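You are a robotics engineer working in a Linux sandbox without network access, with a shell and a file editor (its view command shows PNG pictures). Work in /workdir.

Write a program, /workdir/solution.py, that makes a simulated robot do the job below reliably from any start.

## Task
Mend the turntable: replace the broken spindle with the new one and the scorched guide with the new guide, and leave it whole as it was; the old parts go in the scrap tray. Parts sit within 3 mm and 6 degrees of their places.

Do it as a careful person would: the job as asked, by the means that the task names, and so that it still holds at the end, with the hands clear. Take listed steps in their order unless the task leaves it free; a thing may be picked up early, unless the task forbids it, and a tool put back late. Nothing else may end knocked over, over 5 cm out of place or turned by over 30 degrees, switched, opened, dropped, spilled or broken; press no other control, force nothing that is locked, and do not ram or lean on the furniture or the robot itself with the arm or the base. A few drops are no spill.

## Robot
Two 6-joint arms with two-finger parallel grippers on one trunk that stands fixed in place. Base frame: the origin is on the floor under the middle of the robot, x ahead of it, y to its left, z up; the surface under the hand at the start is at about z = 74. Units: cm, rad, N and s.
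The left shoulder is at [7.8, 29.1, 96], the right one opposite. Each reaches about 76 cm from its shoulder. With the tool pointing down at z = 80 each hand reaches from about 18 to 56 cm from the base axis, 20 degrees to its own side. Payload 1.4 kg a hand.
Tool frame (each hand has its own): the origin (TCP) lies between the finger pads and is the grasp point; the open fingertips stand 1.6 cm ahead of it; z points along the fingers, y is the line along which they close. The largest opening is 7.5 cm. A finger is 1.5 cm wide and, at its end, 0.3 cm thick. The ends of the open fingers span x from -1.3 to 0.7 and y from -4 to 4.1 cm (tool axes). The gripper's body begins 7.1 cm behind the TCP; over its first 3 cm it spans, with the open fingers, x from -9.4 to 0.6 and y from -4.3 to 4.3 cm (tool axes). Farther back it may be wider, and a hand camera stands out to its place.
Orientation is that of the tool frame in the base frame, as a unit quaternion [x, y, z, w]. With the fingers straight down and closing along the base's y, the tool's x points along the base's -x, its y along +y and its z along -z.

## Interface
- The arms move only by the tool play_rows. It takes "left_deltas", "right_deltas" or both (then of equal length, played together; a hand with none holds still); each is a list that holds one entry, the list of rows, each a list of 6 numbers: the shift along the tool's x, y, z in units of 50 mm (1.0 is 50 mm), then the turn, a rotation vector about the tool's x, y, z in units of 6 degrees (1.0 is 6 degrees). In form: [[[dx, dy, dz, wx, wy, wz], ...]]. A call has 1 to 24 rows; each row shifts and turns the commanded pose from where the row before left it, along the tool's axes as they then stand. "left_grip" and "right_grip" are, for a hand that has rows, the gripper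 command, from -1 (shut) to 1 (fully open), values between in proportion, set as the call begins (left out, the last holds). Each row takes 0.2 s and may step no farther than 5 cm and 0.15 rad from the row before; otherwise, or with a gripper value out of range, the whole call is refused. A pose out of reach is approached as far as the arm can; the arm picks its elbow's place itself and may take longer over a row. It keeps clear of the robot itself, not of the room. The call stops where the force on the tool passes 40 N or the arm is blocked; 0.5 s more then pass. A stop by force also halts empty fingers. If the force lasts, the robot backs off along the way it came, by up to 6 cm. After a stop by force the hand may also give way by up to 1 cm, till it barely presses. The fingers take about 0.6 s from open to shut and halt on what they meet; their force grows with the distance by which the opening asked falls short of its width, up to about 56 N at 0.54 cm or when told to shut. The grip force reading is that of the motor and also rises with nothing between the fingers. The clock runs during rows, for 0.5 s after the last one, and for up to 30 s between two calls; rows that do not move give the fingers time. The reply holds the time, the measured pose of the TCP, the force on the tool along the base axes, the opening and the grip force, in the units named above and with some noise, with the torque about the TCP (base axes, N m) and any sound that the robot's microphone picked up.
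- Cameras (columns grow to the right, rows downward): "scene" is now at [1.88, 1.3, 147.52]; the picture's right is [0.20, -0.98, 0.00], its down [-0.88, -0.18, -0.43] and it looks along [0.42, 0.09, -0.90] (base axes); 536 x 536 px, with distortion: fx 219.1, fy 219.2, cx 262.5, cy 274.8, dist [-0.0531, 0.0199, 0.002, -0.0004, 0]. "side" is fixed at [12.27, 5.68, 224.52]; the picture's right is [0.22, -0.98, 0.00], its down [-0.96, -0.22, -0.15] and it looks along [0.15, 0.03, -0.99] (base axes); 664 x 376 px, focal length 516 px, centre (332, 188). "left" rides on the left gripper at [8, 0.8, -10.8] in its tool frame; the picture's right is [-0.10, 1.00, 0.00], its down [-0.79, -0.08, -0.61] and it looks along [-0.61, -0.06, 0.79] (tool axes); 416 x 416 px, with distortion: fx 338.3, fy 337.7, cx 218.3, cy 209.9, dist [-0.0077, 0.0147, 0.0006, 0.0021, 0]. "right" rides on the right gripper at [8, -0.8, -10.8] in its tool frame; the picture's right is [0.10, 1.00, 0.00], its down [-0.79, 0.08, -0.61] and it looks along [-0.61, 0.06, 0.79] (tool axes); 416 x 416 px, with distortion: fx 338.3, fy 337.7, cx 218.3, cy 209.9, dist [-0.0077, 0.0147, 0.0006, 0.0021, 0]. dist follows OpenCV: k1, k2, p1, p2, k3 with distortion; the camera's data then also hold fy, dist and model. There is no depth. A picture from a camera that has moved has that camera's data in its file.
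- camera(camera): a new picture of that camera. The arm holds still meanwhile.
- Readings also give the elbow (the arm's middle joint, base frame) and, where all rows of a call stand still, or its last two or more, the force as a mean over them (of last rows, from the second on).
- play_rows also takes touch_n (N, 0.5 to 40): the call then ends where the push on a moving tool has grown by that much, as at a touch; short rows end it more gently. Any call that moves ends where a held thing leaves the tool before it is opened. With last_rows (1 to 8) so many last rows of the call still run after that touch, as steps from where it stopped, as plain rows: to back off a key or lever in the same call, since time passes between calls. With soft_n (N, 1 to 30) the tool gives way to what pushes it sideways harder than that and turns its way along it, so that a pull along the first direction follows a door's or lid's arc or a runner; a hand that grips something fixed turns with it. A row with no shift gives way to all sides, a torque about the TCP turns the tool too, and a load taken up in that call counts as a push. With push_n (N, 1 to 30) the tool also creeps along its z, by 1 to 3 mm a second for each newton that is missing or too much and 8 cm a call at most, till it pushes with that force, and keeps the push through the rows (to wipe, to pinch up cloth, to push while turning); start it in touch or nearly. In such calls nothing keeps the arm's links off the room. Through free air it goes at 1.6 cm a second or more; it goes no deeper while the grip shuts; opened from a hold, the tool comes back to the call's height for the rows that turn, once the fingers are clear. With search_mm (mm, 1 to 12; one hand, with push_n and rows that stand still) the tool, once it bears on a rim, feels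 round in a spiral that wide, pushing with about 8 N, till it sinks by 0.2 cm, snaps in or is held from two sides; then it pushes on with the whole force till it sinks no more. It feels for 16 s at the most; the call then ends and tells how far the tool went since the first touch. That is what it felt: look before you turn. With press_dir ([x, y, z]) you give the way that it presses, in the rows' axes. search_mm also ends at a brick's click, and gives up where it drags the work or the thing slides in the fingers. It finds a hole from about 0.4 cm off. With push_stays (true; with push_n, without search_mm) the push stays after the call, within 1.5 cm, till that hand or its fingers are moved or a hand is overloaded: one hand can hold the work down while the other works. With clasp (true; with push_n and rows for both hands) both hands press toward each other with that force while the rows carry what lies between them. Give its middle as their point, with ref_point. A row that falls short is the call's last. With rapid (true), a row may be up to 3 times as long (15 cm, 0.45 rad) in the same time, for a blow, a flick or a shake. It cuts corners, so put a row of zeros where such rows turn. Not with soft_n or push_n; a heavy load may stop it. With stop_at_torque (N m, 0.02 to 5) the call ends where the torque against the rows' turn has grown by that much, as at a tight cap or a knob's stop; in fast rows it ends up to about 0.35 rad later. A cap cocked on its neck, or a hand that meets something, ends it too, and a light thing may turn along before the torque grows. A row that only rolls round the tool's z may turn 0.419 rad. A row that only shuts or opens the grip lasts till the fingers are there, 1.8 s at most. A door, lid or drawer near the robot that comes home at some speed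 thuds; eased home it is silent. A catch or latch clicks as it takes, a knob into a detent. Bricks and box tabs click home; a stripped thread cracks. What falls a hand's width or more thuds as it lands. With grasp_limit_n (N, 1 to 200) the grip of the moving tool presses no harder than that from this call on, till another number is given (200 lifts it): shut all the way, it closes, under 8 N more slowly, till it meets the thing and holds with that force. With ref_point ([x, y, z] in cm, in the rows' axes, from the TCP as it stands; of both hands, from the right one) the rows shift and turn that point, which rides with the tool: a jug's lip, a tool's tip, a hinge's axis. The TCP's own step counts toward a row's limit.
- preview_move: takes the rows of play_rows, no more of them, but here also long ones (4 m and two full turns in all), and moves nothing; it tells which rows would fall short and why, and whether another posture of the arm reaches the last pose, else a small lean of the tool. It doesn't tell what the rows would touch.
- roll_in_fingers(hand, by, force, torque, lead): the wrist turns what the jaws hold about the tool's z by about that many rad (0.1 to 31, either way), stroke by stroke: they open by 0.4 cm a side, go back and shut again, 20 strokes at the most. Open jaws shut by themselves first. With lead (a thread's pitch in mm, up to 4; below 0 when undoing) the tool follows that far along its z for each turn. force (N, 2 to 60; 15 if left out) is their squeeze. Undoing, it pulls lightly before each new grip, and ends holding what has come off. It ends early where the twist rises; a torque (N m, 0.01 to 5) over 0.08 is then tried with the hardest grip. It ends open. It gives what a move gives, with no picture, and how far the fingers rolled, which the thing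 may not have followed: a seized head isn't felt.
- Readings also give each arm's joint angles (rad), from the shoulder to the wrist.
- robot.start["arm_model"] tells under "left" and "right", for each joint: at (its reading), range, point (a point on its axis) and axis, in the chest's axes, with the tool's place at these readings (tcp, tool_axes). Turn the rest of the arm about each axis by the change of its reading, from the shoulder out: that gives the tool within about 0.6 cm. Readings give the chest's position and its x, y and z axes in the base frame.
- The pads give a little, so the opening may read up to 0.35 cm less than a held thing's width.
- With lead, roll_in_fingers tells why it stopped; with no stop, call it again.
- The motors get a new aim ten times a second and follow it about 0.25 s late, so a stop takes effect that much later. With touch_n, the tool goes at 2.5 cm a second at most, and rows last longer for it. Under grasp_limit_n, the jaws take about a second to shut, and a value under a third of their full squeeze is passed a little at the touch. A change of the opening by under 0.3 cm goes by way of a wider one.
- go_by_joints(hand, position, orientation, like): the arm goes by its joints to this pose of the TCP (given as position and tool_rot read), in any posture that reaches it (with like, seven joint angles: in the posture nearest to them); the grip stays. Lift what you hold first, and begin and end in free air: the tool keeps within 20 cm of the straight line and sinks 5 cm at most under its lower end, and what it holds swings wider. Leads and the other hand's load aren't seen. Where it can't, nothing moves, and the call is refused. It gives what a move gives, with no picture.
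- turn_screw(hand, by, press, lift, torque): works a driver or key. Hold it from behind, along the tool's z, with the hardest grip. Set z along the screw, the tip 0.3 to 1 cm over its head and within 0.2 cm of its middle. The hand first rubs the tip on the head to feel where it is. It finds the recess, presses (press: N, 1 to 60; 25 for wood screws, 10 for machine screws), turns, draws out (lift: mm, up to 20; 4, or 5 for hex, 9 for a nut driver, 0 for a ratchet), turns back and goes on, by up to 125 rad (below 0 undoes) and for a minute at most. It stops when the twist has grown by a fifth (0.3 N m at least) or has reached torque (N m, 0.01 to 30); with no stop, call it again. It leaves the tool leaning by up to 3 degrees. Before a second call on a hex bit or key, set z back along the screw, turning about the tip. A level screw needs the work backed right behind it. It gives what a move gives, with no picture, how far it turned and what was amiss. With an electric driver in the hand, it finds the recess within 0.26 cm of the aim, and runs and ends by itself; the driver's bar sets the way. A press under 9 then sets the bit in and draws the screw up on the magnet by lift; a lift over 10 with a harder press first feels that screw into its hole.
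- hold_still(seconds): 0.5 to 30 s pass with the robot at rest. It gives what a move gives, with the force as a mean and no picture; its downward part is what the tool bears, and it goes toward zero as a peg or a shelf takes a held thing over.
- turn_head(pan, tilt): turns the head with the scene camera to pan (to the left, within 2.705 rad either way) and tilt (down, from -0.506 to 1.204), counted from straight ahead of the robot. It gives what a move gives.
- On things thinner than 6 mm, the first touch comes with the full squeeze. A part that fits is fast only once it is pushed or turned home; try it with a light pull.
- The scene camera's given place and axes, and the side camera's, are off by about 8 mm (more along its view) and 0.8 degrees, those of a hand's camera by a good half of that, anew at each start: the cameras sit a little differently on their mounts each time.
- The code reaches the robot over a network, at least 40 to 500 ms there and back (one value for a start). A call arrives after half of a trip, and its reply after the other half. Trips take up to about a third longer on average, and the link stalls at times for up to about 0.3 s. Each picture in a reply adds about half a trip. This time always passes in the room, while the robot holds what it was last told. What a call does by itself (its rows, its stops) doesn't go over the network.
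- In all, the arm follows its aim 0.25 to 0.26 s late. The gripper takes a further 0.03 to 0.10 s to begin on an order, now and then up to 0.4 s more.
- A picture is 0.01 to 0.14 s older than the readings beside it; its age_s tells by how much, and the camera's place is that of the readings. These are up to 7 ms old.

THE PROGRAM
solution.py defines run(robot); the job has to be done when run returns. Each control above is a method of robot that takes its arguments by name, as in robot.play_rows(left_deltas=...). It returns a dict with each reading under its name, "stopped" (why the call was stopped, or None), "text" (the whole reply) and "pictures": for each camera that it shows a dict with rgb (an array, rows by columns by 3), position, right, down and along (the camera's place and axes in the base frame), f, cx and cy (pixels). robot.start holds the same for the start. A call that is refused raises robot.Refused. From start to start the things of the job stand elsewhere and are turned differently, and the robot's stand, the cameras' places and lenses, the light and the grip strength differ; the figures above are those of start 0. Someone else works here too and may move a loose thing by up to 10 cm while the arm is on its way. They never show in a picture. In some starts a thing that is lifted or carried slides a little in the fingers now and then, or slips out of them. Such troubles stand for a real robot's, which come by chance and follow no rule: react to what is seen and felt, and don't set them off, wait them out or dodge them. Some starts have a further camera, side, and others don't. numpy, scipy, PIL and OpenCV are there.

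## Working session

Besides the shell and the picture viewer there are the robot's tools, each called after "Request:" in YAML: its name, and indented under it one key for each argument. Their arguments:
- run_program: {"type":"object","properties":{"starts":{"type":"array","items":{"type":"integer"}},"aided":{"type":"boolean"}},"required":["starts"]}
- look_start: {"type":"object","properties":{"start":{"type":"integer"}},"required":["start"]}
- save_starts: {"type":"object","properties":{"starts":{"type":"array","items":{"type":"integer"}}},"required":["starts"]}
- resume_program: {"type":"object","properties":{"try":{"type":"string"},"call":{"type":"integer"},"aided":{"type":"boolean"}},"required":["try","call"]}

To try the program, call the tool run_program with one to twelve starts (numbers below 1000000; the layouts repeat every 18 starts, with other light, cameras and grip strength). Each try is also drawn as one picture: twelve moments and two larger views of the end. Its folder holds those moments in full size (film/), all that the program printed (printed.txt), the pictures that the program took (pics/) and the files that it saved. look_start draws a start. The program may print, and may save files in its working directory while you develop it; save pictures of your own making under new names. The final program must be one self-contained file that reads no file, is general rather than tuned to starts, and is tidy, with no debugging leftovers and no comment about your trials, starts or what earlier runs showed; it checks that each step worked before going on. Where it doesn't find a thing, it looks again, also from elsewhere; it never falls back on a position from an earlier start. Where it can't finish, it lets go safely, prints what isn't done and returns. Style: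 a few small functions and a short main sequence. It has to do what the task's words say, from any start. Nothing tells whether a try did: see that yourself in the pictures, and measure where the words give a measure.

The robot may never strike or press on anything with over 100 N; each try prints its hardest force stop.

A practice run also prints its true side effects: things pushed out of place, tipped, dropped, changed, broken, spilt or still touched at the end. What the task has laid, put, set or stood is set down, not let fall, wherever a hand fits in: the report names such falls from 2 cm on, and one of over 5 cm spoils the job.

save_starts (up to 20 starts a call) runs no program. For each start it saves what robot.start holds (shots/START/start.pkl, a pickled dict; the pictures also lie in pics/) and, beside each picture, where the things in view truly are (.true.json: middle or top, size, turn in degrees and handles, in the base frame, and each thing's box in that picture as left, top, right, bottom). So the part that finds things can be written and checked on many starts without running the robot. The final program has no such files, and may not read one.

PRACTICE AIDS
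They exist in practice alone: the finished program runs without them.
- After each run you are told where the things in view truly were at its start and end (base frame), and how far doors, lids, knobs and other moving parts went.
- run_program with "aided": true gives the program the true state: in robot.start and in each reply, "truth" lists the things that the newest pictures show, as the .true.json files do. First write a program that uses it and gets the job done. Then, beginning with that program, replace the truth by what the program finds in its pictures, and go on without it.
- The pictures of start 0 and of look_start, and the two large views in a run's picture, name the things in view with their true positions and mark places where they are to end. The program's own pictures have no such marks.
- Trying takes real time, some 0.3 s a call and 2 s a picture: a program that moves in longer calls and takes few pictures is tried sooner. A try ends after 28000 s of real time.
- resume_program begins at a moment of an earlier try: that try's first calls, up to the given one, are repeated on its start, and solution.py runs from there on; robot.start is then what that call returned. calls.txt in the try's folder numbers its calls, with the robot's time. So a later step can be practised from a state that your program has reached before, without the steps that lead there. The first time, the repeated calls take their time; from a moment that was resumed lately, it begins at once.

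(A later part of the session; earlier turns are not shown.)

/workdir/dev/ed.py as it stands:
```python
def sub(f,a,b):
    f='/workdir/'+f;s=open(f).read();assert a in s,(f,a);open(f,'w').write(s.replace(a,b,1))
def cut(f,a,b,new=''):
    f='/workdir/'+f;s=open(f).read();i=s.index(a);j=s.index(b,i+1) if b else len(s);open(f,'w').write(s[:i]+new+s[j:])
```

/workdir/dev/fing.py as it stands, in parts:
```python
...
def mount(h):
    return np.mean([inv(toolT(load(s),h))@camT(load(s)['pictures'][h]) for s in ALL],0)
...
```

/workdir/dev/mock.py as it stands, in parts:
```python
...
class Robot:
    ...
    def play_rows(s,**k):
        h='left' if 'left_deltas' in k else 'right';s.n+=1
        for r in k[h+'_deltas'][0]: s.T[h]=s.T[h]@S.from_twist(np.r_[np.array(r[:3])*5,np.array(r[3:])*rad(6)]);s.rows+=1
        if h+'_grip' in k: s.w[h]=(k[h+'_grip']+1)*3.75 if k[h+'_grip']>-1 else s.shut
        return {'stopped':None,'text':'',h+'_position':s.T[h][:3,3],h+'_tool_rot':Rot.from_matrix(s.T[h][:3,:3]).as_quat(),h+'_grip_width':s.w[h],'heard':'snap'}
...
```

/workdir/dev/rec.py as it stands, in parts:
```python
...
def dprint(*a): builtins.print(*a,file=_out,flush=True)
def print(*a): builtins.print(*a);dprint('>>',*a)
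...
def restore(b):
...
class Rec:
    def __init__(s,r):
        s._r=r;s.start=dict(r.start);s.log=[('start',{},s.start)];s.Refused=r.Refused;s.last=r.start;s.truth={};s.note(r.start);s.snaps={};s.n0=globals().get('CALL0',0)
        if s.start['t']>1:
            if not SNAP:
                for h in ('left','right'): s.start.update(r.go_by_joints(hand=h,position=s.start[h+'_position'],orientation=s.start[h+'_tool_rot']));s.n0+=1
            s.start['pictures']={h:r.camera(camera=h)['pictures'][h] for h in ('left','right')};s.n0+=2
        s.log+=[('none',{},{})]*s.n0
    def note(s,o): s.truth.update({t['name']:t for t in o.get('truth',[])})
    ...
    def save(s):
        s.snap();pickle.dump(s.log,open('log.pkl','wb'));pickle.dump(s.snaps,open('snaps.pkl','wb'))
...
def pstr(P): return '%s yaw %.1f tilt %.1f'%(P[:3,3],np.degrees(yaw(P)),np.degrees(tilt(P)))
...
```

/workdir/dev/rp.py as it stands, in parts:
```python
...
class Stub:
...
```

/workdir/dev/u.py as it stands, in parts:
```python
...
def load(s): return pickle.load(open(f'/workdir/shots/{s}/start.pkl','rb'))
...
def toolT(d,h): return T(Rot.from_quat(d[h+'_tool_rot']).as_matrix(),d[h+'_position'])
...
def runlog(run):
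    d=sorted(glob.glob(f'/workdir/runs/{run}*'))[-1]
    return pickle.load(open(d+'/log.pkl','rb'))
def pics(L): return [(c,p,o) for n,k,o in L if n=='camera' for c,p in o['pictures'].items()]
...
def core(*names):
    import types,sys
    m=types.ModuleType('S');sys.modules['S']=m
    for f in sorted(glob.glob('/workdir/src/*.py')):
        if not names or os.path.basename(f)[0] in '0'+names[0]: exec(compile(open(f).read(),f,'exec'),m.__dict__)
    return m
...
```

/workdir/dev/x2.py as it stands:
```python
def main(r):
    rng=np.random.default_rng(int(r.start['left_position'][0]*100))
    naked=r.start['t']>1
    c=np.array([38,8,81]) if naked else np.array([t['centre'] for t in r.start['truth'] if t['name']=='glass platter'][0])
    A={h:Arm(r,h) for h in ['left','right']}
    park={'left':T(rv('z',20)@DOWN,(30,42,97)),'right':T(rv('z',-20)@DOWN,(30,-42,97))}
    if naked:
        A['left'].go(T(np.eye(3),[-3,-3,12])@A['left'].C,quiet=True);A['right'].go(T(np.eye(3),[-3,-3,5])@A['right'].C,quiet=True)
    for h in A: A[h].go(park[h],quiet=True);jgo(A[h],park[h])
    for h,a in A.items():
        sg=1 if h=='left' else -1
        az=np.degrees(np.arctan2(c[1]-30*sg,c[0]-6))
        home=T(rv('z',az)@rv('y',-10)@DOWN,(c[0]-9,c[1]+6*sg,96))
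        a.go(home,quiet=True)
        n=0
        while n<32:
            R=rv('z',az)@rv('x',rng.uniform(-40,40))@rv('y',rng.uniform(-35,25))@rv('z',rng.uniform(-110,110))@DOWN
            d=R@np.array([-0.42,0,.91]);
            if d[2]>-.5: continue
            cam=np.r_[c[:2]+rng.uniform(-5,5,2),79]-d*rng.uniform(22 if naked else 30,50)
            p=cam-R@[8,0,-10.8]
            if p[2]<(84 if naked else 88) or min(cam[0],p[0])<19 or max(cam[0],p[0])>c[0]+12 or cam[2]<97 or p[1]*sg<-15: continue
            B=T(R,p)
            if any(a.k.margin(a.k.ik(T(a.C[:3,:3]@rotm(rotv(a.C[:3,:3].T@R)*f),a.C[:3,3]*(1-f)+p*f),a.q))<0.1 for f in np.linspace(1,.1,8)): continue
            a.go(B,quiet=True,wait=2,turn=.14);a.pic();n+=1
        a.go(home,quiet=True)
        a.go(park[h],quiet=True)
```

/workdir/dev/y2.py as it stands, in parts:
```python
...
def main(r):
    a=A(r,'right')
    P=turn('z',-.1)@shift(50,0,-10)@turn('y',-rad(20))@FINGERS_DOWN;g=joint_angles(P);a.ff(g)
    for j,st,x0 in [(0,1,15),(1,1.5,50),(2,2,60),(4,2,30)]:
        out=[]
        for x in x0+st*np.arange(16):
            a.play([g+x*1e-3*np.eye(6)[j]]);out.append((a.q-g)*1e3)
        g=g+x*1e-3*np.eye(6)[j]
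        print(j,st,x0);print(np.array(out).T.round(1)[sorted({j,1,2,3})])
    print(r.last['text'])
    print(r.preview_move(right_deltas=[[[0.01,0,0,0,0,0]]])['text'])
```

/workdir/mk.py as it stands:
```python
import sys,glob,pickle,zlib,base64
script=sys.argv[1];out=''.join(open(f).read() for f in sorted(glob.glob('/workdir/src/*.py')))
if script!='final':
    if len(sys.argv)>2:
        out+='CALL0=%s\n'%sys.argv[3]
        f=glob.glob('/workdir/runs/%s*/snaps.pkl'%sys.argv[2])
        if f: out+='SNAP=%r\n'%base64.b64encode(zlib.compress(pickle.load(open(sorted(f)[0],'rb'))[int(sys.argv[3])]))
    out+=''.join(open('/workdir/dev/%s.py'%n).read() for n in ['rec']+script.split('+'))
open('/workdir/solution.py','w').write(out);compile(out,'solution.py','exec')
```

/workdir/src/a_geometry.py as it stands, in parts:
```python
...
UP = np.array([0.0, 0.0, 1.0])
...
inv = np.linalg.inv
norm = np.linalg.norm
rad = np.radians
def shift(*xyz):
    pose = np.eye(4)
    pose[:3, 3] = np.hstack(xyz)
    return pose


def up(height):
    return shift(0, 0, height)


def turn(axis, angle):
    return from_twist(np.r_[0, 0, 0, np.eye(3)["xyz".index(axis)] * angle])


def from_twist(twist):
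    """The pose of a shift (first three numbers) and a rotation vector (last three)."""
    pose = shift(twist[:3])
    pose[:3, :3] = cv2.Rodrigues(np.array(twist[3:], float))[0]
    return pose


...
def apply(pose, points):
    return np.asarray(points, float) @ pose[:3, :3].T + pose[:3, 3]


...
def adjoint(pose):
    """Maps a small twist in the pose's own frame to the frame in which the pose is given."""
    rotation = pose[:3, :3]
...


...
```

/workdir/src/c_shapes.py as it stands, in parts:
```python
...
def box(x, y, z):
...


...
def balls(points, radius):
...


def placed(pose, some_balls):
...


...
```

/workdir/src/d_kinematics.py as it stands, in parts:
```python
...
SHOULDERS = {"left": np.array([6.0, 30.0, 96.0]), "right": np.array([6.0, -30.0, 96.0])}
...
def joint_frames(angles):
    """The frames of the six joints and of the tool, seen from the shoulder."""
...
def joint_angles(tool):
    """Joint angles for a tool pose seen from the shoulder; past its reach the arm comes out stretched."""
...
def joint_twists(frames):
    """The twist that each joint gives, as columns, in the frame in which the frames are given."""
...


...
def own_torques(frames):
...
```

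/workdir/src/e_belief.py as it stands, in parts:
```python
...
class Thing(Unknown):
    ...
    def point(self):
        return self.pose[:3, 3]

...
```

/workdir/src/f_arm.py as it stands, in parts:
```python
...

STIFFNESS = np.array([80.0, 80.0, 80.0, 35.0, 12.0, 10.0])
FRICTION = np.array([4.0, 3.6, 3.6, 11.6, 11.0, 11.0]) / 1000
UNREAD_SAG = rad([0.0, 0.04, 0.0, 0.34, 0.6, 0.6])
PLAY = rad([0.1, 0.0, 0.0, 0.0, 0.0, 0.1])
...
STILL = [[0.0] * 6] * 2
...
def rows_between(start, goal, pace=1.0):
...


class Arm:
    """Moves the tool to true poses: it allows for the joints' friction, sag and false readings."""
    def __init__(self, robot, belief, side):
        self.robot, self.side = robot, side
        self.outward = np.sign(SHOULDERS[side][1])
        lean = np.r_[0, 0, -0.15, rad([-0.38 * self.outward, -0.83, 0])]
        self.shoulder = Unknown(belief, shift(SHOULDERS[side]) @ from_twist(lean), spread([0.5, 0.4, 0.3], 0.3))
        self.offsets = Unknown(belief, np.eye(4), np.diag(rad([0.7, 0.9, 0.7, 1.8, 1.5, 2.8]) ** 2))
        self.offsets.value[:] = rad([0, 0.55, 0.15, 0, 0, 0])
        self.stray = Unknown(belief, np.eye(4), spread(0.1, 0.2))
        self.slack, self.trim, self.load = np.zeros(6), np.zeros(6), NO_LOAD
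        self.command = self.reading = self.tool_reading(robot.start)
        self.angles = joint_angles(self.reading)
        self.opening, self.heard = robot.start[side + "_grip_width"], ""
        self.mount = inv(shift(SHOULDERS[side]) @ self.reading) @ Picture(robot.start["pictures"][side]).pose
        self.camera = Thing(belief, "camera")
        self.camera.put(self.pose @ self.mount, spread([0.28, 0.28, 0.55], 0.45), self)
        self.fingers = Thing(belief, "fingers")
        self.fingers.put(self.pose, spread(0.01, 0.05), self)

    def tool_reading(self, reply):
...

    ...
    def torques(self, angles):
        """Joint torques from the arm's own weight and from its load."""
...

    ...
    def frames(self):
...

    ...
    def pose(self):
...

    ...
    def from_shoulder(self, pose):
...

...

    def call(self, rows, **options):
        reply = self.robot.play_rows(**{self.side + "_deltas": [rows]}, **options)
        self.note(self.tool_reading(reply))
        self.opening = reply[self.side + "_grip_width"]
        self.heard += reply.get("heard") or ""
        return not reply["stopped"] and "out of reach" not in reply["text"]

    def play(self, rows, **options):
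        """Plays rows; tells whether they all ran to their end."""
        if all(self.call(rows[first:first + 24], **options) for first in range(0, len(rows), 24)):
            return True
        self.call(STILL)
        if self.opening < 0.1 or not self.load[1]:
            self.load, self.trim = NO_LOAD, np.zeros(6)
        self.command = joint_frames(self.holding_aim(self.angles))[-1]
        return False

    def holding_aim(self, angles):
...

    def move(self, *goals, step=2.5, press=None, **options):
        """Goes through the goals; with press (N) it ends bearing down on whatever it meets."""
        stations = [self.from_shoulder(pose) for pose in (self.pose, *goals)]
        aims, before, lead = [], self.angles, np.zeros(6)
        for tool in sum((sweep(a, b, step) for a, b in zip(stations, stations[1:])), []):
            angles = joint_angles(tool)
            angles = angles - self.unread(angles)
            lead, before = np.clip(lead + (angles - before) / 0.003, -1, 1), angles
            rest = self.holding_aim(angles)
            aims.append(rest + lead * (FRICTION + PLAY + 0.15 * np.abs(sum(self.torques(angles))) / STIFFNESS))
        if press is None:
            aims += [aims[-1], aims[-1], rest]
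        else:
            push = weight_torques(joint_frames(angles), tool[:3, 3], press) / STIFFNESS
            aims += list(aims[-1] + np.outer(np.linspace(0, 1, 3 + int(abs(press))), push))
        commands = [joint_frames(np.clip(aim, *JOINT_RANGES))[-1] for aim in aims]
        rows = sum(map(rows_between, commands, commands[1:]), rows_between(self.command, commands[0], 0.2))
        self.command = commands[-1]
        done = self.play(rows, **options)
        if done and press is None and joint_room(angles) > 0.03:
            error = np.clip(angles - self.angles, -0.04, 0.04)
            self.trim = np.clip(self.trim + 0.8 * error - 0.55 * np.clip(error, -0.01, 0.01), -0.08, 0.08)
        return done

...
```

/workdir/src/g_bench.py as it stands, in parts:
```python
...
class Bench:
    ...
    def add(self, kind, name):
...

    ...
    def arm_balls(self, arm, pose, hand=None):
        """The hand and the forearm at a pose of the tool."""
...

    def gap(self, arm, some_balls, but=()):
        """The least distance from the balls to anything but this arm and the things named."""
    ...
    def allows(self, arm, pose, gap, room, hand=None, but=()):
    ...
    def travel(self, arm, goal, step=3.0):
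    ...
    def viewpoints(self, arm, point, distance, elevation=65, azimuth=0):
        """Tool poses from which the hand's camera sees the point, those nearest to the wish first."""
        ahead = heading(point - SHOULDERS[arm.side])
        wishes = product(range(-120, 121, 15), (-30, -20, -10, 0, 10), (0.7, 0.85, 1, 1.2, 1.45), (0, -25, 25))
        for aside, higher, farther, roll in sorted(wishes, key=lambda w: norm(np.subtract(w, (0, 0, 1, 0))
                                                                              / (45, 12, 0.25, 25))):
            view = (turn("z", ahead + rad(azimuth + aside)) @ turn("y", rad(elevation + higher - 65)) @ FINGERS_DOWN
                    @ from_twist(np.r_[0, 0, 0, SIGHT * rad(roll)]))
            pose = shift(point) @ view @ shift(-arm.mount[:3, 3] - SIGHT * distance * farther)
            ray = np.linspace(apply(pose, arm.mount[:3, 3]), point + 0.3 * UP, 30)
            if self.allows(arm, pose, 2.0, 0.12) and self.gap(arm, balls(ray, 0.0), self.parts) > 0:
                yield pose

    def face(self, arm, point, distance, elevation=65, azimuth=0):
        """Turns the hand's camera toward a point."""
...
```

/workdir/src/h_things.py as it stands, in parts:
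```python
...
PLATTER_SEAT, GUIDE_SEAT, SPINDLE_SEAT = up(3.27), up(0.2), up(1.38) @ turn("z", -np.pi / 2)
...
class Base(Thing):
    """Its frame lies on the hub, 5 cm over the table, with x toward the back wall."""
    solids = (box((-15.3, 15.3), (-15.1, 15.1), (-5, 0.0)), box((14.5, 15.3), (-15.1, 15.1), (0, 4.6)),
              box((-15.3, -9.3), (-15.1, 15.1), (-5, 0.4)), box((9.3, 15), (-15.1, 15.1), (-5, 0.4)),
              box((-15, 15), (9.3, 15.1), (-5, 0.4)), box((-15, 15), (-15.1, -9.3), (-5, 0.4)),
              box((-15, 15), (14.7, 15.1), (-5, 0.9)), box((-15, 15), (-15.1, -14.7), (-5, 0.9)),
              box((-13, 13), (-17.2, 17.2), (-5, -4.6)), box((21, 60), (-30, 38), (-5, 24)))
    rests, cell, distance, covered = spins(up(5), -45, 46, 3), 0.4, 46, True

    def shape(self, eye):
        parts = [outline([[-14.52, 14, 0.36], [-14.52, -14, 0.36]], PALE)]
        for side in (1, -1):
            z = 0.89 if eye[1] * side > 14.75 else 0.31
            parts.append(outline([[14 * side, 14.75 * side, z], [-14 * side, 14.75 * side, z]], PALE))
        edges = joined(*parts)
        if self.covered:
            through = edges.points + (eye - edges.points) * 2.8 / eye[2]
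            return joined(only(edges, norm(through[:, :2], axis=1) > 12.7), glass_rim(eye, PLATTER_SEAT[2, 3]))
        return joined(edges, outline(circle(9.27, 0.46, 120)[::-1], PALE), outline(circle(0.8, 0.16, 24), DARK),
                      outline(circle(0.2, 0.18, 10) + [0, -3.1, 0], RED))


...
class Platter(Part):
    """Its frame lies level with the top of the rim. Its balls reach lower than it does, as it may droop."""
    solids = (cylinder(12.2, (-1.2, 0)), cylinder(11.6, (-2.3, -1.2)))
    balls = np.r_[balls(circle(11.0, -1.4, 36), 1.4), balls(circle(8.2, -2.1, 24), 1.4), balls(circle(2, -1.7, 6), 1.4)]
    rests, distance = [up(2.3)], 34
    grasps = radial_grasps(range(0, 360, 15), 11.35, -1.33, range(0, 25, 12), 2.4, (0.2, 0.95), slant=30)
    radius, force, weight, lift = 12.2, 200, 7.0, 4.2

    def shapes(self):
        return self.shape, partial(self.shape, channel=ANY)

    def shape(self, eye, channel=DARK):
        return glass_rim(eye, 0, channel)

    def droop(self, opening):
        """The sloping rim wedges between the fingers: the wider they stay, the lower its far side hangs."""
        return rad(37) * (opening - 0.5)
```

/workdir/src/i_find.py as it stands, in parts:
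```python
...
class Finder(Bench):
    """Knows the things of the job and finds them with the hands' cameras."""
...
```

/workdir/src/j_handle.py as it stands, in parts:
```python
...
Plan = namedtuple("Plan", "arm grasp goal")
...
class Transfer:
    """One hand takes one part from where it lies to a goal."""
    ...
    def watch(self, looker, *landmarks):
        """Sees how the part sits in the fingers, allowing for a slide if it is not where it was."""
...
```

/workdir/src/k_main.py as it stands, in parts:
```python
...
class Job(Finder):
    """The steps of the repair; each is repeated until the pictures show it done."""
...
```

View /workdir/v/a.png

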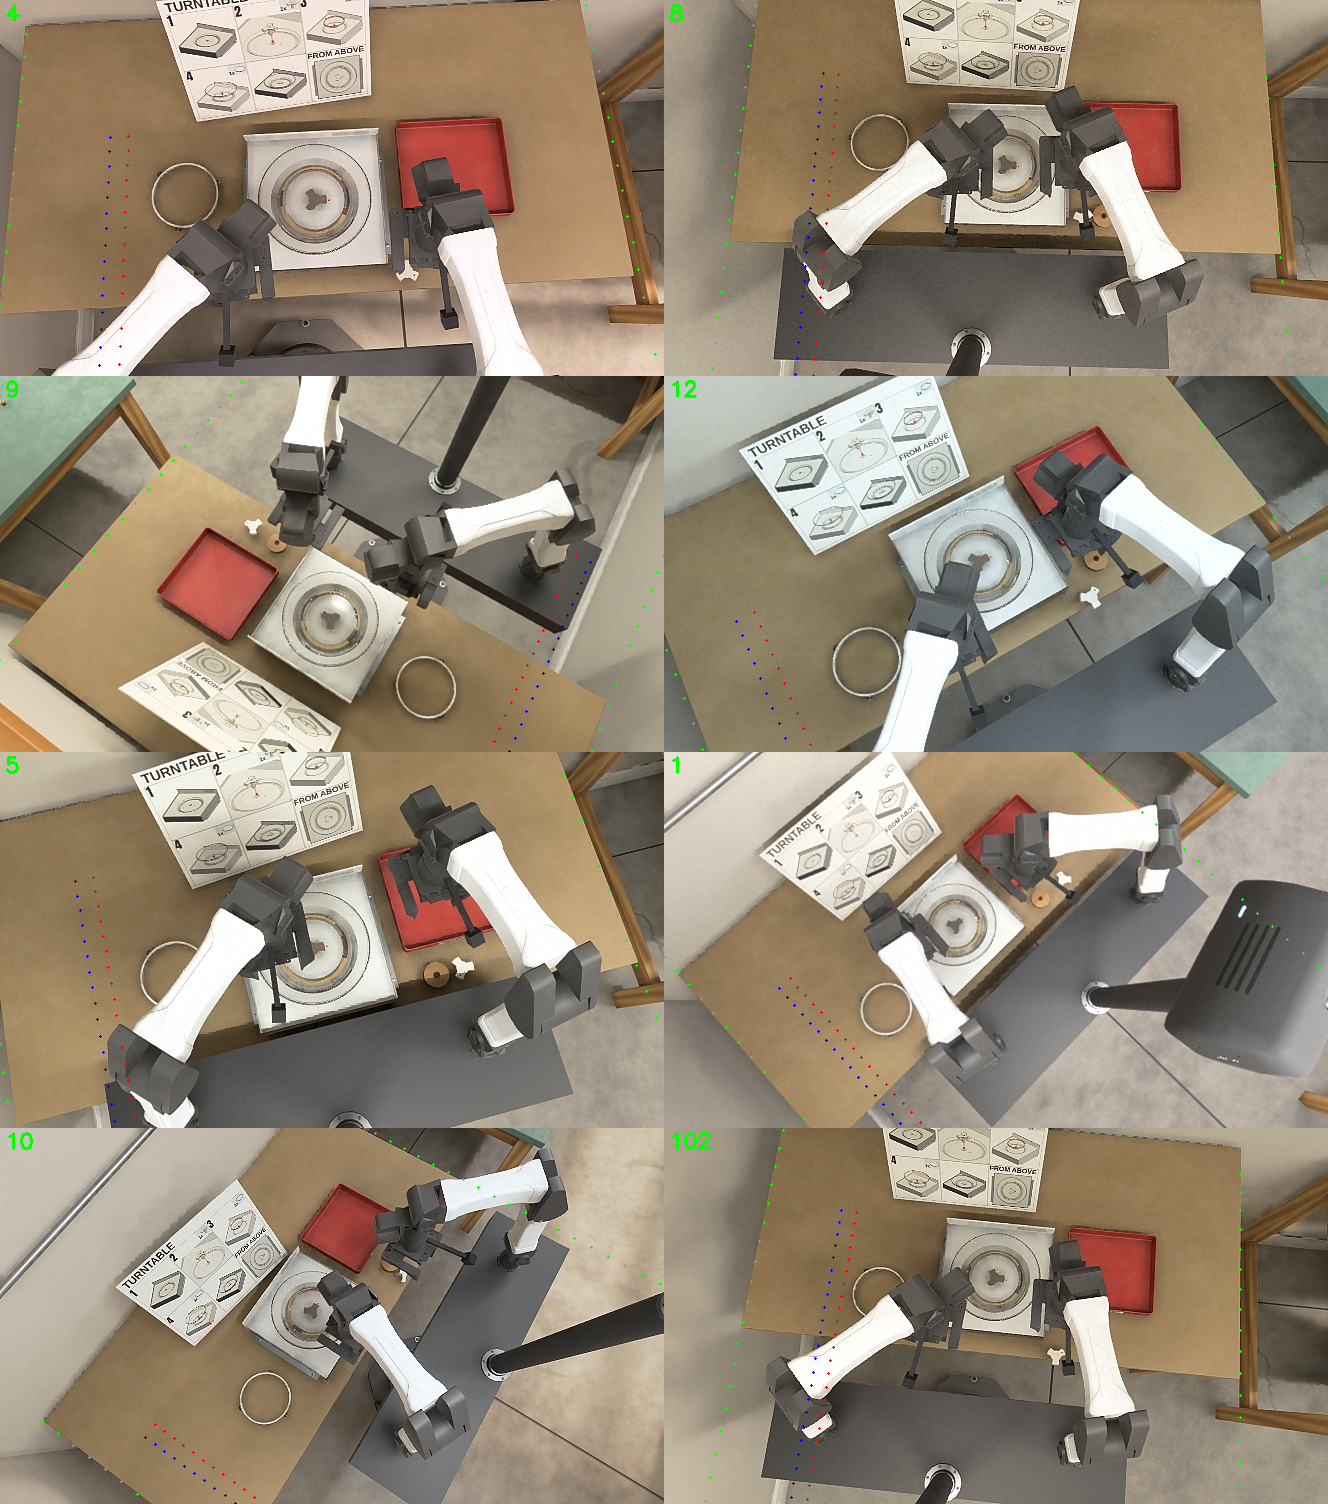

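```bash
cd /workdir/dev; cat > t.py <<'E'
from u import *
S=core('abcd')
L=runlog('030_start4')
for i in (43,44,45,46):
    n,k,o=L[i];print(i,n,len(k['left_deltas'][0]),o['left_position'],o['left_joint angles'] if 'left_joint angles' in o else o.keys())
print(L[44][2]['text'][:900])
for d in sorted(glob.glob('/workdir/runs/*')):
    try: L=pickle.load(open(d+'/log.pkl','rb'))
    except Exception: continue
    for i,e in enumerate(L):
        if e[0] in('preview_move','go_by_joints'): print(d,i,e[0],{k:v for k,v in e[1].items() if 'deltas' not in k},e[2]['text'][:250].replace('\n',' | '));break
E
python t.py
```

```text
43 play_rows 24 [40.08, 33.62, 85.46] [-0.346, 0.229, 0.0, 2.189, 0.325, 1.122, 0.234]
44 play_rows 24 [37.84, 60.06, 81.1] [-0.901, 0.827, 0.0, 1.372, 0.834, 1.073, -0.456]
45 play_rows 2 [37.72, 60.19, 81.03] [-0.901, 0.827, 0.0, 1.372, 0.833, 1.082, -0.457]
46 play_rows 24 [39.35, 37.8, 84.58] [-0.447, 0.311, 0.0, 2.086, 0.449, 1.133, 0.072]
t: 104.6
left_position: [37.84, 60.06, 81.1]
left_tool_rot: [-0.2, 0.947, -0.158, 0.195]
left_contact_force: [0.4, 0.0, -3.5]
left_ft_torque: [0.41, 0.32, 0.03]
left_grip_width: 0.54
left_gripper_force: 52.9
left_joint angles: [-0.901, 0.827, 0.0, 1.372, 0.834, 1.073, -0.456]
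left_elbow: [19.31, 46.8, 113.92]
right_position: [32.45, -42.02, 96.99]
right_tool_rot: [0.193, 0.981, -0.027, 0.005]
right_contact_force: [0.9, 0.0, 0.0]
right_ft_torque: [0.0, 0.02, 0.01]
right_grip_width: 7.49
right_gripper_force: 0.0
right_joint angles: [-0.396, 0.22, 0.0, 1.618, 1.285, 1.621, -0.009]
right_elbow: [13.2, -33.01, 121.8]
left joints allow a turn about the tool's z of: [1.571, -2.618]
the left forearm leant on something, up to 15 N
chest position: [0.01, -0.02, 95.99]
chest axes: [[1.0, 0.0, 0.0], [0.0, 1.0, 0.0001], [0.0, -0.0001, 1.0]]
stops so far: 1
stopped in row 24 (left hand): the arm was b
/workdir/runs/004_start0 41 preview_move {} right hand would fall short: row 1 (row 1: the arm is stretched; short by 5.1 cm and 0.0 rad; no clear posture reaches the last pose from here)
/workdir/runs/009_start18 3 go_by_joints {'hand': 'right', 'position': [37.28627047390245, 7.963784197936981, 89.0488887394336], 'orientation': [-0.4957224306869052, 0.858616436401261, 0.06526309611002579, 0.11303899832181544]} t: 109.0 | left_position: [36.39, 60.27, 90.44] | left_tool_rot: [0.075, 0.988, 0.084, 0.105] | left_contact_force: [-0.6, -1.2, -1.9] | left_ft_torque: [-0.02, -0.03, 0.04] | left_grip_width: 7.49 | left_gripper_force: 0.0 | left_joint angles: [-0.717, 0.489, 0.0
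/workdir/runs/010_start18 3 go_by_joints {'hand': 'right', 'position': [37.28627047390245, 7.963784197936981, 89.0488887394336], 'orientation': [-0.4957224306869052, 0.858616436401261, 0.06526309611002579, 0.11303899832181544]} t: 109.0 | left_position: [36.41, 60.3, 90.48] | left_tool_rot: [0.074, 0.988, 0.085, 0.105] | left_contact_force: [0.1, 1.1, -2.0] | left_ft_torque: [-0.02, -0.07, 0.02] | left_grip_width: 7.49 | left_gripper_force: 0.0 | left_joint angles: [-0.717, 0.489, 0.0, 1
/workdir/runs/011_start18 4 go_by_joints {'hand': 'left', 'position': [30.0, 42.0, 97.0], 'orientation': [-0.17364817766693033, 0.9848077530122081, 0.0, 0.0]} t: 110.8 | left_position: [29.74, 42.1, 96.7] | left_tool_rot: [-0.17, 0.985, 0.004, 0.0] | left_contact_force: [-3.2, -1.4, -2.5] | left_ft_torque: [0.07, -0.02, -0.03] | left_grip_width: 7.49 | left_gripper_force: 0.1 | left_joint angles: [-0.449, 0.145, 0.0, 1.
/workdir/runs/012_start14 2 go_by_joints {'hand': 'left', 'position': [30.0, 42.0, 97.0], 'orientation': [-0.17364817766693033, 0.9848077530122081, 0.0, 0.0]} t: 3.8 | left_position: [29.43, 41.76, 97.07] | left_tool_rot: [-0.174, 0.985, 0.003, -0.006] | left_contact_force: [-4.2, -2.1, -1.6] | left_ft_torque: [0.02, 0.06, 0.08] | left_grip_width: 7.49 | left_gripper_force: 0.0 | left_joint angles: [-0.443, 0.138, 0.0, 
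/workdir/runs/012_start3 2 go_by_joints {'hand': 'left', 'position': [30.0, 42.0, 97.0], 'orientation': [-0.17364817766693033, 0.9848077530122081, 0.0, 0.0]} t: 4.7 | left_position: [29.53, 41.72, 96.97] | left_tool_rot: [-0.175, 0.985, 0.002, -0.006] | left_contact_force: [-3.8, -2.7, -1.6] | left_ft_torque: [0.03, 0.01, 0.04] | left_grip_width: 7.5 | left_gripper_force: 0.0 | left_joint angles: [-0.443, 0.141, 0.0, 1
/workdir/runs/012_start5 2 go_by_joints {'hand': 'left', 'position': [30.0, 42.0, 97.0], 'orientation': [-0.17364817766693033, 0.9848077530122081, 0.0, 0.0]} t: 4.7 | left_position: [29.45, 41.91, 96.98] | left_tool_rot: [-0.176, 0.984, 0.003, -0.006] | left_contact_force: [-3.7, -1.7, -1.8] | left_ft_torque: [0.03, 0.01, 0.05] | left_grip_width: 7.49 | left_gripper_force: 0.0 | left_joint angles: [-0.449, 0.141, 0.0, 
/workdir/runs/012_start8 2 go_by_joints {'hand': 'left', 'position': [30.0, 42.0, 97.0], 'orientation': [-0.17364817766693033, 0.9848077530122081, 0.0, 0.0]} t: 4.6 | left_position: [29.52, 41.83, 97.01] | left_tool_rot: [-0.176, 0.984, 0.002, -0.002] | left_contact_force: [-3.7, -2.2, -1.4] | left_ft_torque: [0.06, 0.02, 0.04] | left_grip_width: 7.5 | left_gripper_force: 0.0 | left_joint angles: [-0.447, 0.136, 0.0, 1
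/workdir/runs/015_start3 66 preview_move {} every row is in reach
```

```bash
cd /workdir/dev; cat > t.py <<'E'
from u import *
S=core('abcdef');rad=np.radians
D=[]
for run in ['030_start8','030_start4','026_start4','026_start8','024_start18','024_start4','023_start5','023_start10']:
    L=runlog(run);st=L[0][2]
    if st['t']>1: continue
    C={h:toolT(st,h) for h in('left','right')};dead=set();w={'left':7.5,'right':7.5};shut={'left':0,'right':0}
    for i,(n,k,o) in enumerate(L):
        if n!='play_rows': continue
        h='left' if 'left_deltas' in k else 'right';rows=k[h+'_deltas'][0];Q=[];sh=S.shift(-S.SHOULDERS[h])
        if h+'_grip' in k: shut[h]=k[h+'_grip']<-.99 and k['grasp_limit_n']
        for r in rows: C[h]=C[h]@S.from_twist(np.r_[np.array(r[:3])*5,np.array(r[3:])*rad(6)]);Q.append(S.joint_angles(sh@C[h]))
        if o['stopped'] or 'out of reach' in o['text']: dead.add(h)
        if h in dead or len(rows)<5 or any(rows[-2]) or not any(rows[-1]): continue
        q=S.joint_angles(sh@toolT(o,h));fr=S.joint_frames(q)
        if shut[h]==200: continue
        D.append((Q[-2]-q,Q[-2]-Q[-1],S.own_torques(fr)))
D=np.array(D);print(len(D))
for j in range(6):
    y,lead,own=D[:,:,j].T;full=S.FRICTION[j]+S.PLAY[j]+.15*abs(own)/S.STIFFNESS[j];m=abs(lead)>.95*full;s=np.sign(lead)
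    A=np.c_[s,s*abs(own),own][m];yy=y[m]*1e3;w=np.ones(len(yy))
    for _ in range(10): c=np.linalg.lstsq(A*w[:,None],yy*w,rcond=None)[0];r=yy-A@c;w=1/np.sqrt(1+(r/3)**2)
    print(j,m.sum(),c,'mad',np.median(abs(r)).round(1),'own',np.percentile(own,[5,50,95]),'model',(S.FRICTION[j]+S.PLAY[j])*1e3,150/S.STIFFNESS[j],-30/S.STIFFNESS[j])
E
python t.py
```

```text
197
0 179 [5.072 0.    0.   ] mad 2.0 own [0. 0. 0.] model 5.745329251994329 1.875 -0.375
1 190 [ 5.551  1.868 -0.332] mad 2.6 own [ 4.536  7.526 11.243] model 3.6 1.875 -0.375
2 190 [16.986 -0.689 -0.521] mad 4.1 own [4.376 5.234 5.447] model 3.6 1.875 -0.375
3 181 [ 8.843  9.735 -1.001] mad 3.6 own [-0.247  0.061  0.759] model 11.6 4.285714285714286 -0.8571428571428571
4 159 [ 9.707 14.304 -6.736] mad 2.4 own [-0.151 -0.003  0.099] model 11.0 12.5 -2.5
5 181 [ 9.953 32.001  8.057] mad 2.6 own [-0.01  -0.     0.075] model 12.74532925199433 15.0 -3.0
```

```bash
cd /workdir/dev; grep -n "STOP" ../runs/030_start8/dbg.txt | cut -c1-220; cat > t.py <<'E'
from rp import *
import base64,zlib
for run in ('030_start4','030_start8'):
    L=runlog(run);sn=pickle.load(open(f'/workdir/runs/{run}/snaps.pkl','rb'))
    for i,(n,k,o) in enumerate(L):
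        if 'leant' in o.get('text','') or o.get('stopped'):
            r=Stub(L);b=S.Finder(r);j=max(k for k in sn if k<i);S.SNAP=base64.b64encode(zlib.compress(sn[j]));S.restore(b)
            a=b.left if 'left_deltas' in k else b.right;a.note(a.tool_reading(o));B=S.placed(inv(b.base.pose),b.arm_balls(a,a.pose));m=(B[:,1]+B[:,3]).argmax()
            print(run,i,a.side,m,len(B),B[m],(B[m,1]+B[m,3]).round(1),[l for l in o['text'].split('\n') if 'leant' in l],str(o['stopped'])[:100])
E
python t.py
```

```text
122:#124 t286 r to [ 42.3 -32.2  79.7] err [-5.06 21.89  6.34] [0.7 0.1 3. ] trim 0 Fz -0.2 w 0.0  STOP stopped in row 12 (right hand): the held thing left the tool; the commanded pose is now the measured one 
186:#186 t410 l to [29.  58.7 79.9] err [ 0.09 -0.8   0.77] [0.4 2.2 0. ] trim 0 Fz 0.8 w 2.42  STOP stopped in row 11 (left hand): the arm was blocked (forearm on something outside); the commanded pose is now the measur
191:#193 t424 l to [29.  58.8 79.9] err [ 0.28 -0.35  1.71] [2.2 2.8 0.6] trim 0 Fz 0.5 w 2.42  STOP stopped in row 11 (left hand): the arm was blocked (forearm on something outside); the commanded pose is now the measur
197:#201 t440 l to [30.1 57.9 77.6] err [0.23 0.48 3.49] [ 2.  -0.9 -0.4] trim 0 Fz 0.5 w 2.42  STOP stopped in row 7 (left hand): the arm was blocked (forearm on something outside); the commanded pose is now the measure
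030_start4 44 left 51 138 [-9.03 76.99  9.49  2.6 ] 79.6 ['the left forearm leant on something, up to 15 N'] stopped in row 24 (left hand): the arm was blocked; the commanded pose is now the measured one
030_start4 45 left 51 138 [-9.1  77.07  9.47  2.6 ] 79.7 ['the left forearm leant on something, up to 4 N'] None
030_start4 46 left 51 138 [-7.88 55.51 12.78  2.6 ] 58.1 ['the left forearm leant on something, up to 5 N'] None
030_start4 77 left 137 138 [-14.26  75.2   24.57   5.  ] 80.2 ['the left forearm leant on something, up to 28 N'] None
030_start4 78 left 137 138 [-13.74  75.06  24.06   5.  ] 80.1 ['the left forearm leant on something, up to 69 N'] stopped in row 4 (left hand): the arm was blocked (forearm on something outside); the commanded pose
030_start4 79 left 137 138 [-13.78  74.87  23.78   5.  ] 79.9 ['the left forearm leant on something, up to 17 N'] None
030_start4 80 left 62 138 [-14.09  55.02  24.82   4.2 ] 59.2 ['the left forearm leant on something, up to 13 N'] None
030_start8 123 right 51 122 [ 3.39  2.81 17.93  2.6 ] 5.4 [] stopped in row 12 (right hand): the held thing left the tool; the commanded pose is now the measured
030_start8 185 left 68 69 [-10.8   73.72  24.04   5.  ] 78.7 ['the left forearm leant on something, up to 43 N'] stopped in row 11 (left hand): the arm was blocked (forearm on something outside); the commanded pos
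030_start8 186 left 68 69 [-10.77  73.71  24.06   5.  ] 78.7 ['the left forearm leant on something, up to 5 N'] None
030_start8 188 left 68 69 [-11.41  74.54  28.62   5.  ] 79.5 ['the left forearm leant on something, up to 7 N'] None
030_start8 189 left 51 69 [ 0.67 59.03 26.74  2.6 ] 61.6 ['the left forearm leant on something, up to 5 N'] None
030_start8 192 left 51 69 [-7.77 76.19 10.05  2.6 ] 78.8 ['the left forearm leant on something, up to 47 N'] stopped in row 11 (left hand): the arm was blocked (forearm on something outside); the commanded pos
030_start8 193 left 51 69 [-7.8  76.2  10.03  2.6 ] 78.8 ['the left forearm leant on something, up to 6 N'] None
030_start8 195 left 68 69 [-11.2   74.36  29.53   5.  ] 79.4 ['the left forearm leant on something, up to 10 N'] None
030_start8 196 left 51 69 [ 0.74 59.36 27.35  2.6 ] 62.0 ['the left forearm leant on something, up to 6 N'] None
030_start8 199 left 68 69 [-10.38  73.82  25.41   5.  ] 78.8 ['the left forearm leant on something, up to 21 N'] None
030_start8 200 left 51 69 [-6.98 76.22  9.49  2.6 ] 78.8 ['the left forearm leant on something, up to 33 N'] stopped in row 7 (left hand): the arm was blocked (forearm on something outside); the commanded pose
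030_start8 201 left 51 69 [-6.99 76.2   9.49  2.6 ] 78.8 ['the left forearm leant on something, up to 4 N'] None
030_start8 202 left 68 69 [-10.29  73.65  20.73   5.  ] 78.6 ['the left forearm leant on something, up to 7 N'] None
```

```bash
cd /workdir/dev; cat > e.py <<'E'
from ed import *
sub('src/h_things.py',"box((21, 60), (-30, 38), (-5, 24)))","box((21, 60), (-30, 38), (-5, 24)),\n              box((-80, 80), (76, 120), (-5, 80)))")
sub('src/h_things.py',"12.2, 200, 7.0, 4.2","12.2, 200, 5.6, 4.2")
sub('src/f_arm.py',"35.0, 12.0, 10.0])","11.0, 10.0, 10.0])")
sub('src/f_arm.py',"[4.0, 3.6, 3.6, 11.6, 11.0, 11.0]","[3.6, 4.5, 3.6, 9.5, 10.0, 9.5]")
sub('src/f_arm.py','''        self.heard += reply.get("heard") or ""
        return not reply["stopped"] and "out of reach" not in reply["text"]
''','''        self.heard += reply.get("heard") or ""
        self.posture = list(reply[self.side + "_joint angles"])
        return not reply["stopped"] and "out of reach" not in reply["text"]
''')
sub('src/f_arm.py','''        self.command = joint_frames(self.holding_aim(self.angles))[-1]
        return False
''','''        self.command, self.stopped = joint_frames(self.holding_aim(self.angles))[-1], True
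        return False

    def restate(self):
        """A stop leaves the robot's commanded pose known only roughly; this sets it anew."""
        with suppress(self.robot.Refused):
            reply = self.robot.go_by_joints(
                hand=self.side, position=(self.command[:3, 3] + SHOULDERS[self.side]).tolist(),
                orientation=Rotation.from_matrix(self.command[:3, :3]).as_quat().tolist(), like=self.posture)
            self.note(self.tool_reading(reply))
            self.stopped = bool(reply["stopped"])
''')
sub('src/f_arm.py','''        stations = [self.from_shoulder(pose) for pose in (self.pose, *goals)]
''','''        if self.stopped:
            self.restate()
        stations = [self.from_shoulder(pose) for pose in (self.pose, *goals)]
''')
sub('src/f_arm.py','''        self.mount = inv(''','''        self.posture, self.stopped = None, False
        self.mount = inv(''')
sub('src/g_bench.py','''            ray = np.linspace(apply(pose, arm.mount[:3, 3]), point + 0.3 * UP, 30)
            if self.allows(arm, pose, 2.0, 0.12) and self.gap(arm, balls(ray, 0.0), self.parts) > 0:''','''            ray = np.linspace([*apply(pose, arm.mount[:3, 3]), 0], [*point, -3], 30)
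            if self.allows(arm, pose, 2.0, 0.12) and self.gap(arm, ray, self.parts) > 0:''')
E
python e.py; cat > y8.py <<'E'
def main(r):
    b=Job(r);restore(b);a=b.left;a.load=(a.load[0],5.6);a.trim*=0
    a.call(STILL);a.command=joint_frames(a.holding_aim(a.angles))[-1];a.stopped=True
    dprint(pstr(a.pose));a.restate();dprint('stopped',a.stopped,pstr(a.pose),r.last['text'][-300:],r.last['t'])
    p=a.pose
    a.move(shift(0,-5,2)@p,step=1);dprint('stopped',a.stopped)
    goal=up(4.2)@b.base.pose@PLATTER_SEAT@inv(b.platter.local)
    b.travel(a,goal,1.5);a.move(goal)
    dprint(b.face(b.right,b.platter.point,38,58));t=Transfer(b,b.platter,Plan(a,Platter.grasps[0],goal));t.watch(b.right,b.base)
    dprint(b.face(b.right,b.platter.point,38,58,50));t.watch(b.right,b.base)
E
cd ..; python mk.py y8 030_start4 45
```

```text
(no output)
```

Request:
resume_program:
  try: "030_start4"
  call: 45
  aided: true

```text
start 4: the program ran to its end; ended at 131 s after 12 calls; force stops 0; side effects: tt platter is still touched; picture: runs/031_start4/film.png
truly, at the start (base frame, cm): new guide middle [52.1, 22.5, 74.7], turned -71.0 degrees; glass platter middle [48.0, -7.0, 81.1], turned -90.0 degrees; new spindle middle [31.6, -26.2, 75.4], turned -121.0 degrees; scrap top [54.5, -39.0, 74.4], turned -90.0 degrees; drilled block middle [36.5, -32.0, 74.8], turned -90.0 degrees; third new guide wheel middle [44.2, 24.1, 74.7], turned to -0.0 degrees (shut 0.0, open 360.0); scrap tray middle [54.5, -39.0, 75.5], turned -90.0 degrees; first new guide wheel middle [54.6, 14.9, 74.7], turned to -0.0 degrees (shut 0.0, open 360.0)
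truly, at the end (base frame, cm): new guide middle [52.1, 22.5, 74.7], turned -71.0 degrees; glass platter middle [48.1, -7.7, 86.3], turned -90.0 degrees; new spindle middle [31.6, -26.2, 75.4], turned -121.0 degrees; broken spindle middle [48.3, -7.2, 79.0], turned -90.0 degrees; scorched guide middle [48.1, -7.1, 79.2], turned -40.0 degrees; scrap top [54.5, -39.0, 74.4], turned -90.0 degrees; third scorched guide wheel middle [40.5, -9.9, 79.2], turned to -12.7 degrees (shut 0.0, open 360.0); first scorched guide wheel middle [54.2, -12.3, 79.2], turned to 6.2 degrees (shut 0.0, open 360.0); drilled block middle [36.5, -32.0, 74.8], turned -90.0 degrees; scrap tray middle [54.5, -39.0, 75.5], turned -90.0 degrees; leaflet middle [81.6, 0.1, 87.3], turned -84.0 degrees
truly, parts that move: third new guide wheel turns from 0 (shut) to 360 (open) degrees: -0 at the start, -0 to -0 on the way, -0 at the end; first new guide wheel turns from 0 (shut) to 360 (open) degrees: -0 at the start, -0 to -0 on the way, -0 at the end; third scorched guide wheel turns from 0 (shut) to 360 (open) degrees: -12.7 at the start, -12.7 to -12.7 on the way, -12.7 at the end; first scorched guide wheel turns from 0 (shut) to 360 (open) degrees: 6.2 at the start, 6.2 to 6.2 on the way, 6.2 at the end
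```

```bash
cd /workdir; cat runs/031*/dbg.txt | cut -c1-250
```

```text
[37.43 59.75 80.51] yaw -92.2 tilt 149.1
stopped False [37.4  59.76 80.59] yaw -92.2 tilt 149.2 : 7.49
right_gripper_force: 0.0
right_joint angles: [-0.396, 0.22, 0.0, 1.618, 1.285, 1.621, -0.009]
right_elbow: [13.19, -33.0, 121.79]
the left forearm leant on something, up to 5 N
chest position: [0.01, -0.01, 95.99]
chest axes: [[1.0, 0.0, 0.0], [0.0, 1.0, 0.0], [0.0, 0.0, 1.0]]
stops so far: 1 108.0
#50 t111 l to [37.4 54.8 82.6] err [ 0.02  0.05 -0.08] [0.2 0.2 0.5] trim 3 Fz -5.5 w 0.54    [  2 -26 -19  36 103 -18] [  0 -24 -13  24  95 -29]
stopped False
#52 t122 l to [41.1  3.3 86.5] err [-0.24  0.2   0.15] [0.1 0.2 0.5] trim 5 Fz -5.4 w 0.54    [   1  -28  -42 -124   54  -21] [   0  -37  -31 -116   46  -31]
#53 t123 l to [41.1  3.3 86.5] err [ 0.4  -0.26  0.42] [-0.7 -1.2 -0. ] trim 10 Fz -7.0 w 0.54    [  1 -33 -34 -98  51 -30] [   0  -38  -31 -119   46  -33]
#54 t127 r to [ 38.  -11.8 103.3] err [-0.11  0.2  -0.14] [0.5 0.2 0.2] trim 5 Fz 1.5 w 7.49   
True
   pic 55 r base OK 1.00/55 chi 4 [47.4  -7.13 79.06] yaw 0.4 tilt 0.1 
   pic 55 r glass platter OK 0.95/57 chi 2 [47.54 -7.77 87.42] yaw -1.3 tilt 2.4 TRUE [48.1, -7.7, 86.3] -90.0 3
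#56 t131 r to [ 42.  -17.  103.5] err [-0.18  0.04 -0.17] [-0.4  0.2  0.4] trim 12 Fz -2.0 w 7.49   
True
   pic 57 r base OK 1.00/43 chi 1 [47.39 -7.11 79.06] yaw 0.5 tilt 0.0 
   pic 57 r glass platter OK 0.96/71 chi 1 [47.52 -7.73 87.48] yaw -1.3 tilt 2.7 TRUE [48.1, -7.7, 86.3] -90.0 3
```

```bash
cd /workdir/dev; cat > y8.py <<'E'
def main(r):
    b=Job(r);restore(b);a=b.left
    q0=a.holding_aim(a.angles)-a.trim;A0=a.angles.copy();out=[];amp=np.array([15,35,30,60,40,40])/1e3
    dprint(a.torques(a.angles))
    for s in np.r_[np.linspace(0,1,6),np.linspace(1,-1,25),np.linspace(-1,1,25)]:
        c=joint_frames(q0+s*amp*[1,-1,1,1,1,1])[-1];a.play(rows_between(a.command,c)+STILL[:1]);a.command=c
        out.append(np.r_[s*amp*[1,-1,1,1,1,1],a.angles-A0])
    np.save('h.npy',out)
E
cd ..; python mk.py y8 031_start4 57
```

```text
(no output)
```

Request:
resume_program:
  try: "031_start4"
  call: 57
  aided: true

```text
start 4: the program ran to its end; ended at 191 s after 58 calls; force stops 0; side effects: tt platter is still touched; picture: runs/032_start4/film.png
truly, at the start (base frame, cm): new guide middle [52.1, 22.5, 74.7], turned -71.0 degrees; glass platter middle [48.0, -7.0, 81.1], turned -90.0 degrees; new spindle middle [31.6, -26.2, 75.4], turned -121.0 degrees; scrap top [54.5, -39.0, 74.4], turned -90.0 degrees; drilled block middle [36.5, -32.0, 74.8], turned -90.0 degrees; third new guide wheel middle [44.2, 24.1, 74.7], turned to -0.0 degrees (shut 0.0, open 360.0); scrap tray middle [54.5, -39.0, 75.5], turned -90.0 degrees; first new guide wheel middle [54.6, 14.9, 74.7], turned to -0.0 degrees (shut 0.0, open 360.0)
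truly, at the end (base frame, cm): new guide middle [52.1, 22.5, 74.7], turned -71.0 degrees; glass platter middle [48.2, -7.5, 82.8], turned -90.0 degrees; new spindle middle [31.6, -26.2, 75.4], turned -121.0 degrees; broken spindle middle [48.3, -7.2, 79.0], turned -90.0 degrees; scorched guide middle [47.2, -6.4, 79.4], turned -38.0 degrees; scrap top [54.5, -39.0, 74.4], turned -90.0 degrees; first new guide wheel middle [54.6, 14.9, 74.7], turned to -0.0 degrees (shut 0.0, open 360.0); drilled block middle [36.5, -32.0, 74.8], turned -90.0 degrees; scrap tray middle [54.5, -39.0, 75.5], turned -90.0 degrees; leaflet middle [81.6, 0.1, 87.3], turned -84.0 degrees
truly, parts that move: third new guide wheel turns from 0 (shut) to 360 (open) degrees: -0 at the start, -0 to -0 on the way, -0 at the end; first new guide wheel turns from 0 (shut) to 360 (open) degrees: -0 at the start, -0 to -0 on the way, -0 at the end; third scorched guide wheel turns from 0 (shut) to 360 (open) degrees: -12.7 at the start, -12.7 to 1.3 on the way, 0.8 at the end; first scorched guide wheel turns from 0 (shut) to 360 (open) degrees: 6.2 at the start, -28.9 to 6.2 on the way, -8.2 at the end
```

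```bash
cd /workdir; cat runs/032*/dbg.txt | cut -c1-250; python -c "
import numpy as np,glob
np.set_printoptions(linewidth=250)
H=np.load(glob.glob('runs/032*/h.npy')[0])*1e3
for j in range(6): print(j,'q  ',' '.join('%d'%x for x in H[4::2,6+j].round()));print('  lag',' '.join('%d'%x for x in (H[4::2,j]-H[4::2,6+j]).round()))
"
```

```text
(array([ 0.  ,  8.45,  5.42,  0.87, -0.12,  0.08]), array([ 0.  ,  3.03,  2.52,  1.3 , -0.46,  0.33]))
0 q   6 11 11 11 8 8 6 6 0 1 -3 -5 -6 -11 -11 -9 -8 -8 -5 -4 -1 -1 1 5 10 9
  lag 6 4 2 -1 0 -3 -3 -6 -2 -6 -5 -5 -7 -4 -3 -2 0 1 2 2 3 4 5 4 2 5
1 q   -11 -19 -18 -19 -18 -17 -18 -18 -17 -16 -16 -14 -8 0 0 0 -1 0 0 -1 -2 -4 -4 -8 -13 -15
  lag -17 -16 -11 -4 1 5 12 18 23 27 33 37 37 35 32 27 22 15 9 4 -1 -5 -11 -13 -13 -17
2 q   4 10 8 10 9 7 10 10 6 -2 -1 -5 -11 -18 -20 -20 -18 -21 -21 -20 -18 -10 -9 -6 -2 -1
  lag 20 20 17 10 6 3 -5 -10 -11 -8 -14 -15 -14 -12 -8 -3 1 8 13 17 21 17 22 23 24 28
3 q   8 15 19 16 18 19 14 12 1 0 -18 -19 -37 -41 -41 -39 -42 -39 -39 -37 -30 -32 -25 -16 -7 -4
  lag 40 45 31 24 12 1 -4 -12 -11 -20 -12 -21 -13 -19 -14 -6 7 14 24 32 35 47 50 51 52 59
4 q   16 28 27 26 26 26 19 20 4 6 -1 -8 -9 -18 -18 -18 -19 -17 -15 -9 -1 2 4 10 26 23
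  lag 16 12 7 0 -6 -13 -13 -20 -11 -20 -19 -19 -24 -22 -18 -12 -4 0 5 5 5 8 13 13 4 13
5 q   10 18 16 18 17 17 7 4 -5 -7 -19 -28 -28 -34 -35 -35 -36 -34 -32 -28 -19 -17 -8 1 10 12
  lag 22 22 18 8 3 -4 0 -4 -2 -6 -1 1 -6 -6 -2 5 13 17 22 25 22 27 25 22 20 25
```

```bash
cd /workdir/dev; cat > e.py <<'E'
from ed import *
sub('src/f_arm.py','''    def call(self, rows''','''    def swung(self, pose, height):
        """The pose as the shoulder's lifting joint alone would bring it to this height."""
        joint = self.frames[1]
        for _ in range(2):
            rise = np.cross(joint[:3, 1], pose[:3, 3] - joint[:3, 3])[2]
            pose = joint @ turn("y", (height - pose[2, 3]) / rise) @ inv(joint) @ pose
        return pose

    def nudged(self, pose, point):
        """The pose as the three large joints alone would bring it to a point near by."""
        twists = adjoint(inv(pose)) @ joint_twists(self.frames)[:, :3]
        return pose @ from_twist(twists @ np.linalg.solve(twists[:3], apply(inv(pose), point)))

    def call(self, rows''')
E
python e.py; cat > y8.py <<'E'
def main(r):
    b=Job(r);restore(b);a=b.left;P=b.platter;g=np.random.default_rng(1);p0=P.point;Arm.move=_move
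    for mode in 'ABCD':
        E=[]
        for k in range(7):
            goal=p0+np.r_[g.normal(size=2)*.15,0];e=[]
            for i in range(4):
                d=goal-P.point
                if mode=='A': way=[goal];step=1
                if mode=='B': way=[goal-.6*np.r_[d[:2]/norm(d[:2]),0],goal];step=2
                if mode=='C': way=[goal+a.frames[0][:3,:3]@[.5,.6,.3],goal];step=2
                if mode=='D': way=[goal+a.frames[0][:3,:3]@[.5,.6,.3],goal];step=.3
                a.move(*[a.nudged(P.pose,w)@inv(P.local) for w in way],step=step)
                e.append(a.frames[0][:3,:3].T@np.r_[(a.swung(P.pose,goal[2])[:3,3]-goal)[:2],P.point[2]-goal[2]])
            E.append(e)
        E=np.array(E);dprint(mode,'rms',np.sqrt((E**2).mean(0)).T.round(2).tolist(),'best',norm(E[...,:2],axis=2).min(1),pstr(P.pose),a.trim*1e3)
    for k in range(4):
        for h in (-1,0):
            goal=a.swung(P.pose,p0[2]+h);q=a.angles;a.move(goal@inv(P.local),step=.25);dprint(h,(a.swung(P.pose,goal[2,3])-goal)[:2,3],(P.point[2]-goal[2,3]).round(2),((a.angles-q)*1e3).round())
E
cd ..; python mk.py y8 031_start4 57
```

```text
(no output)
```

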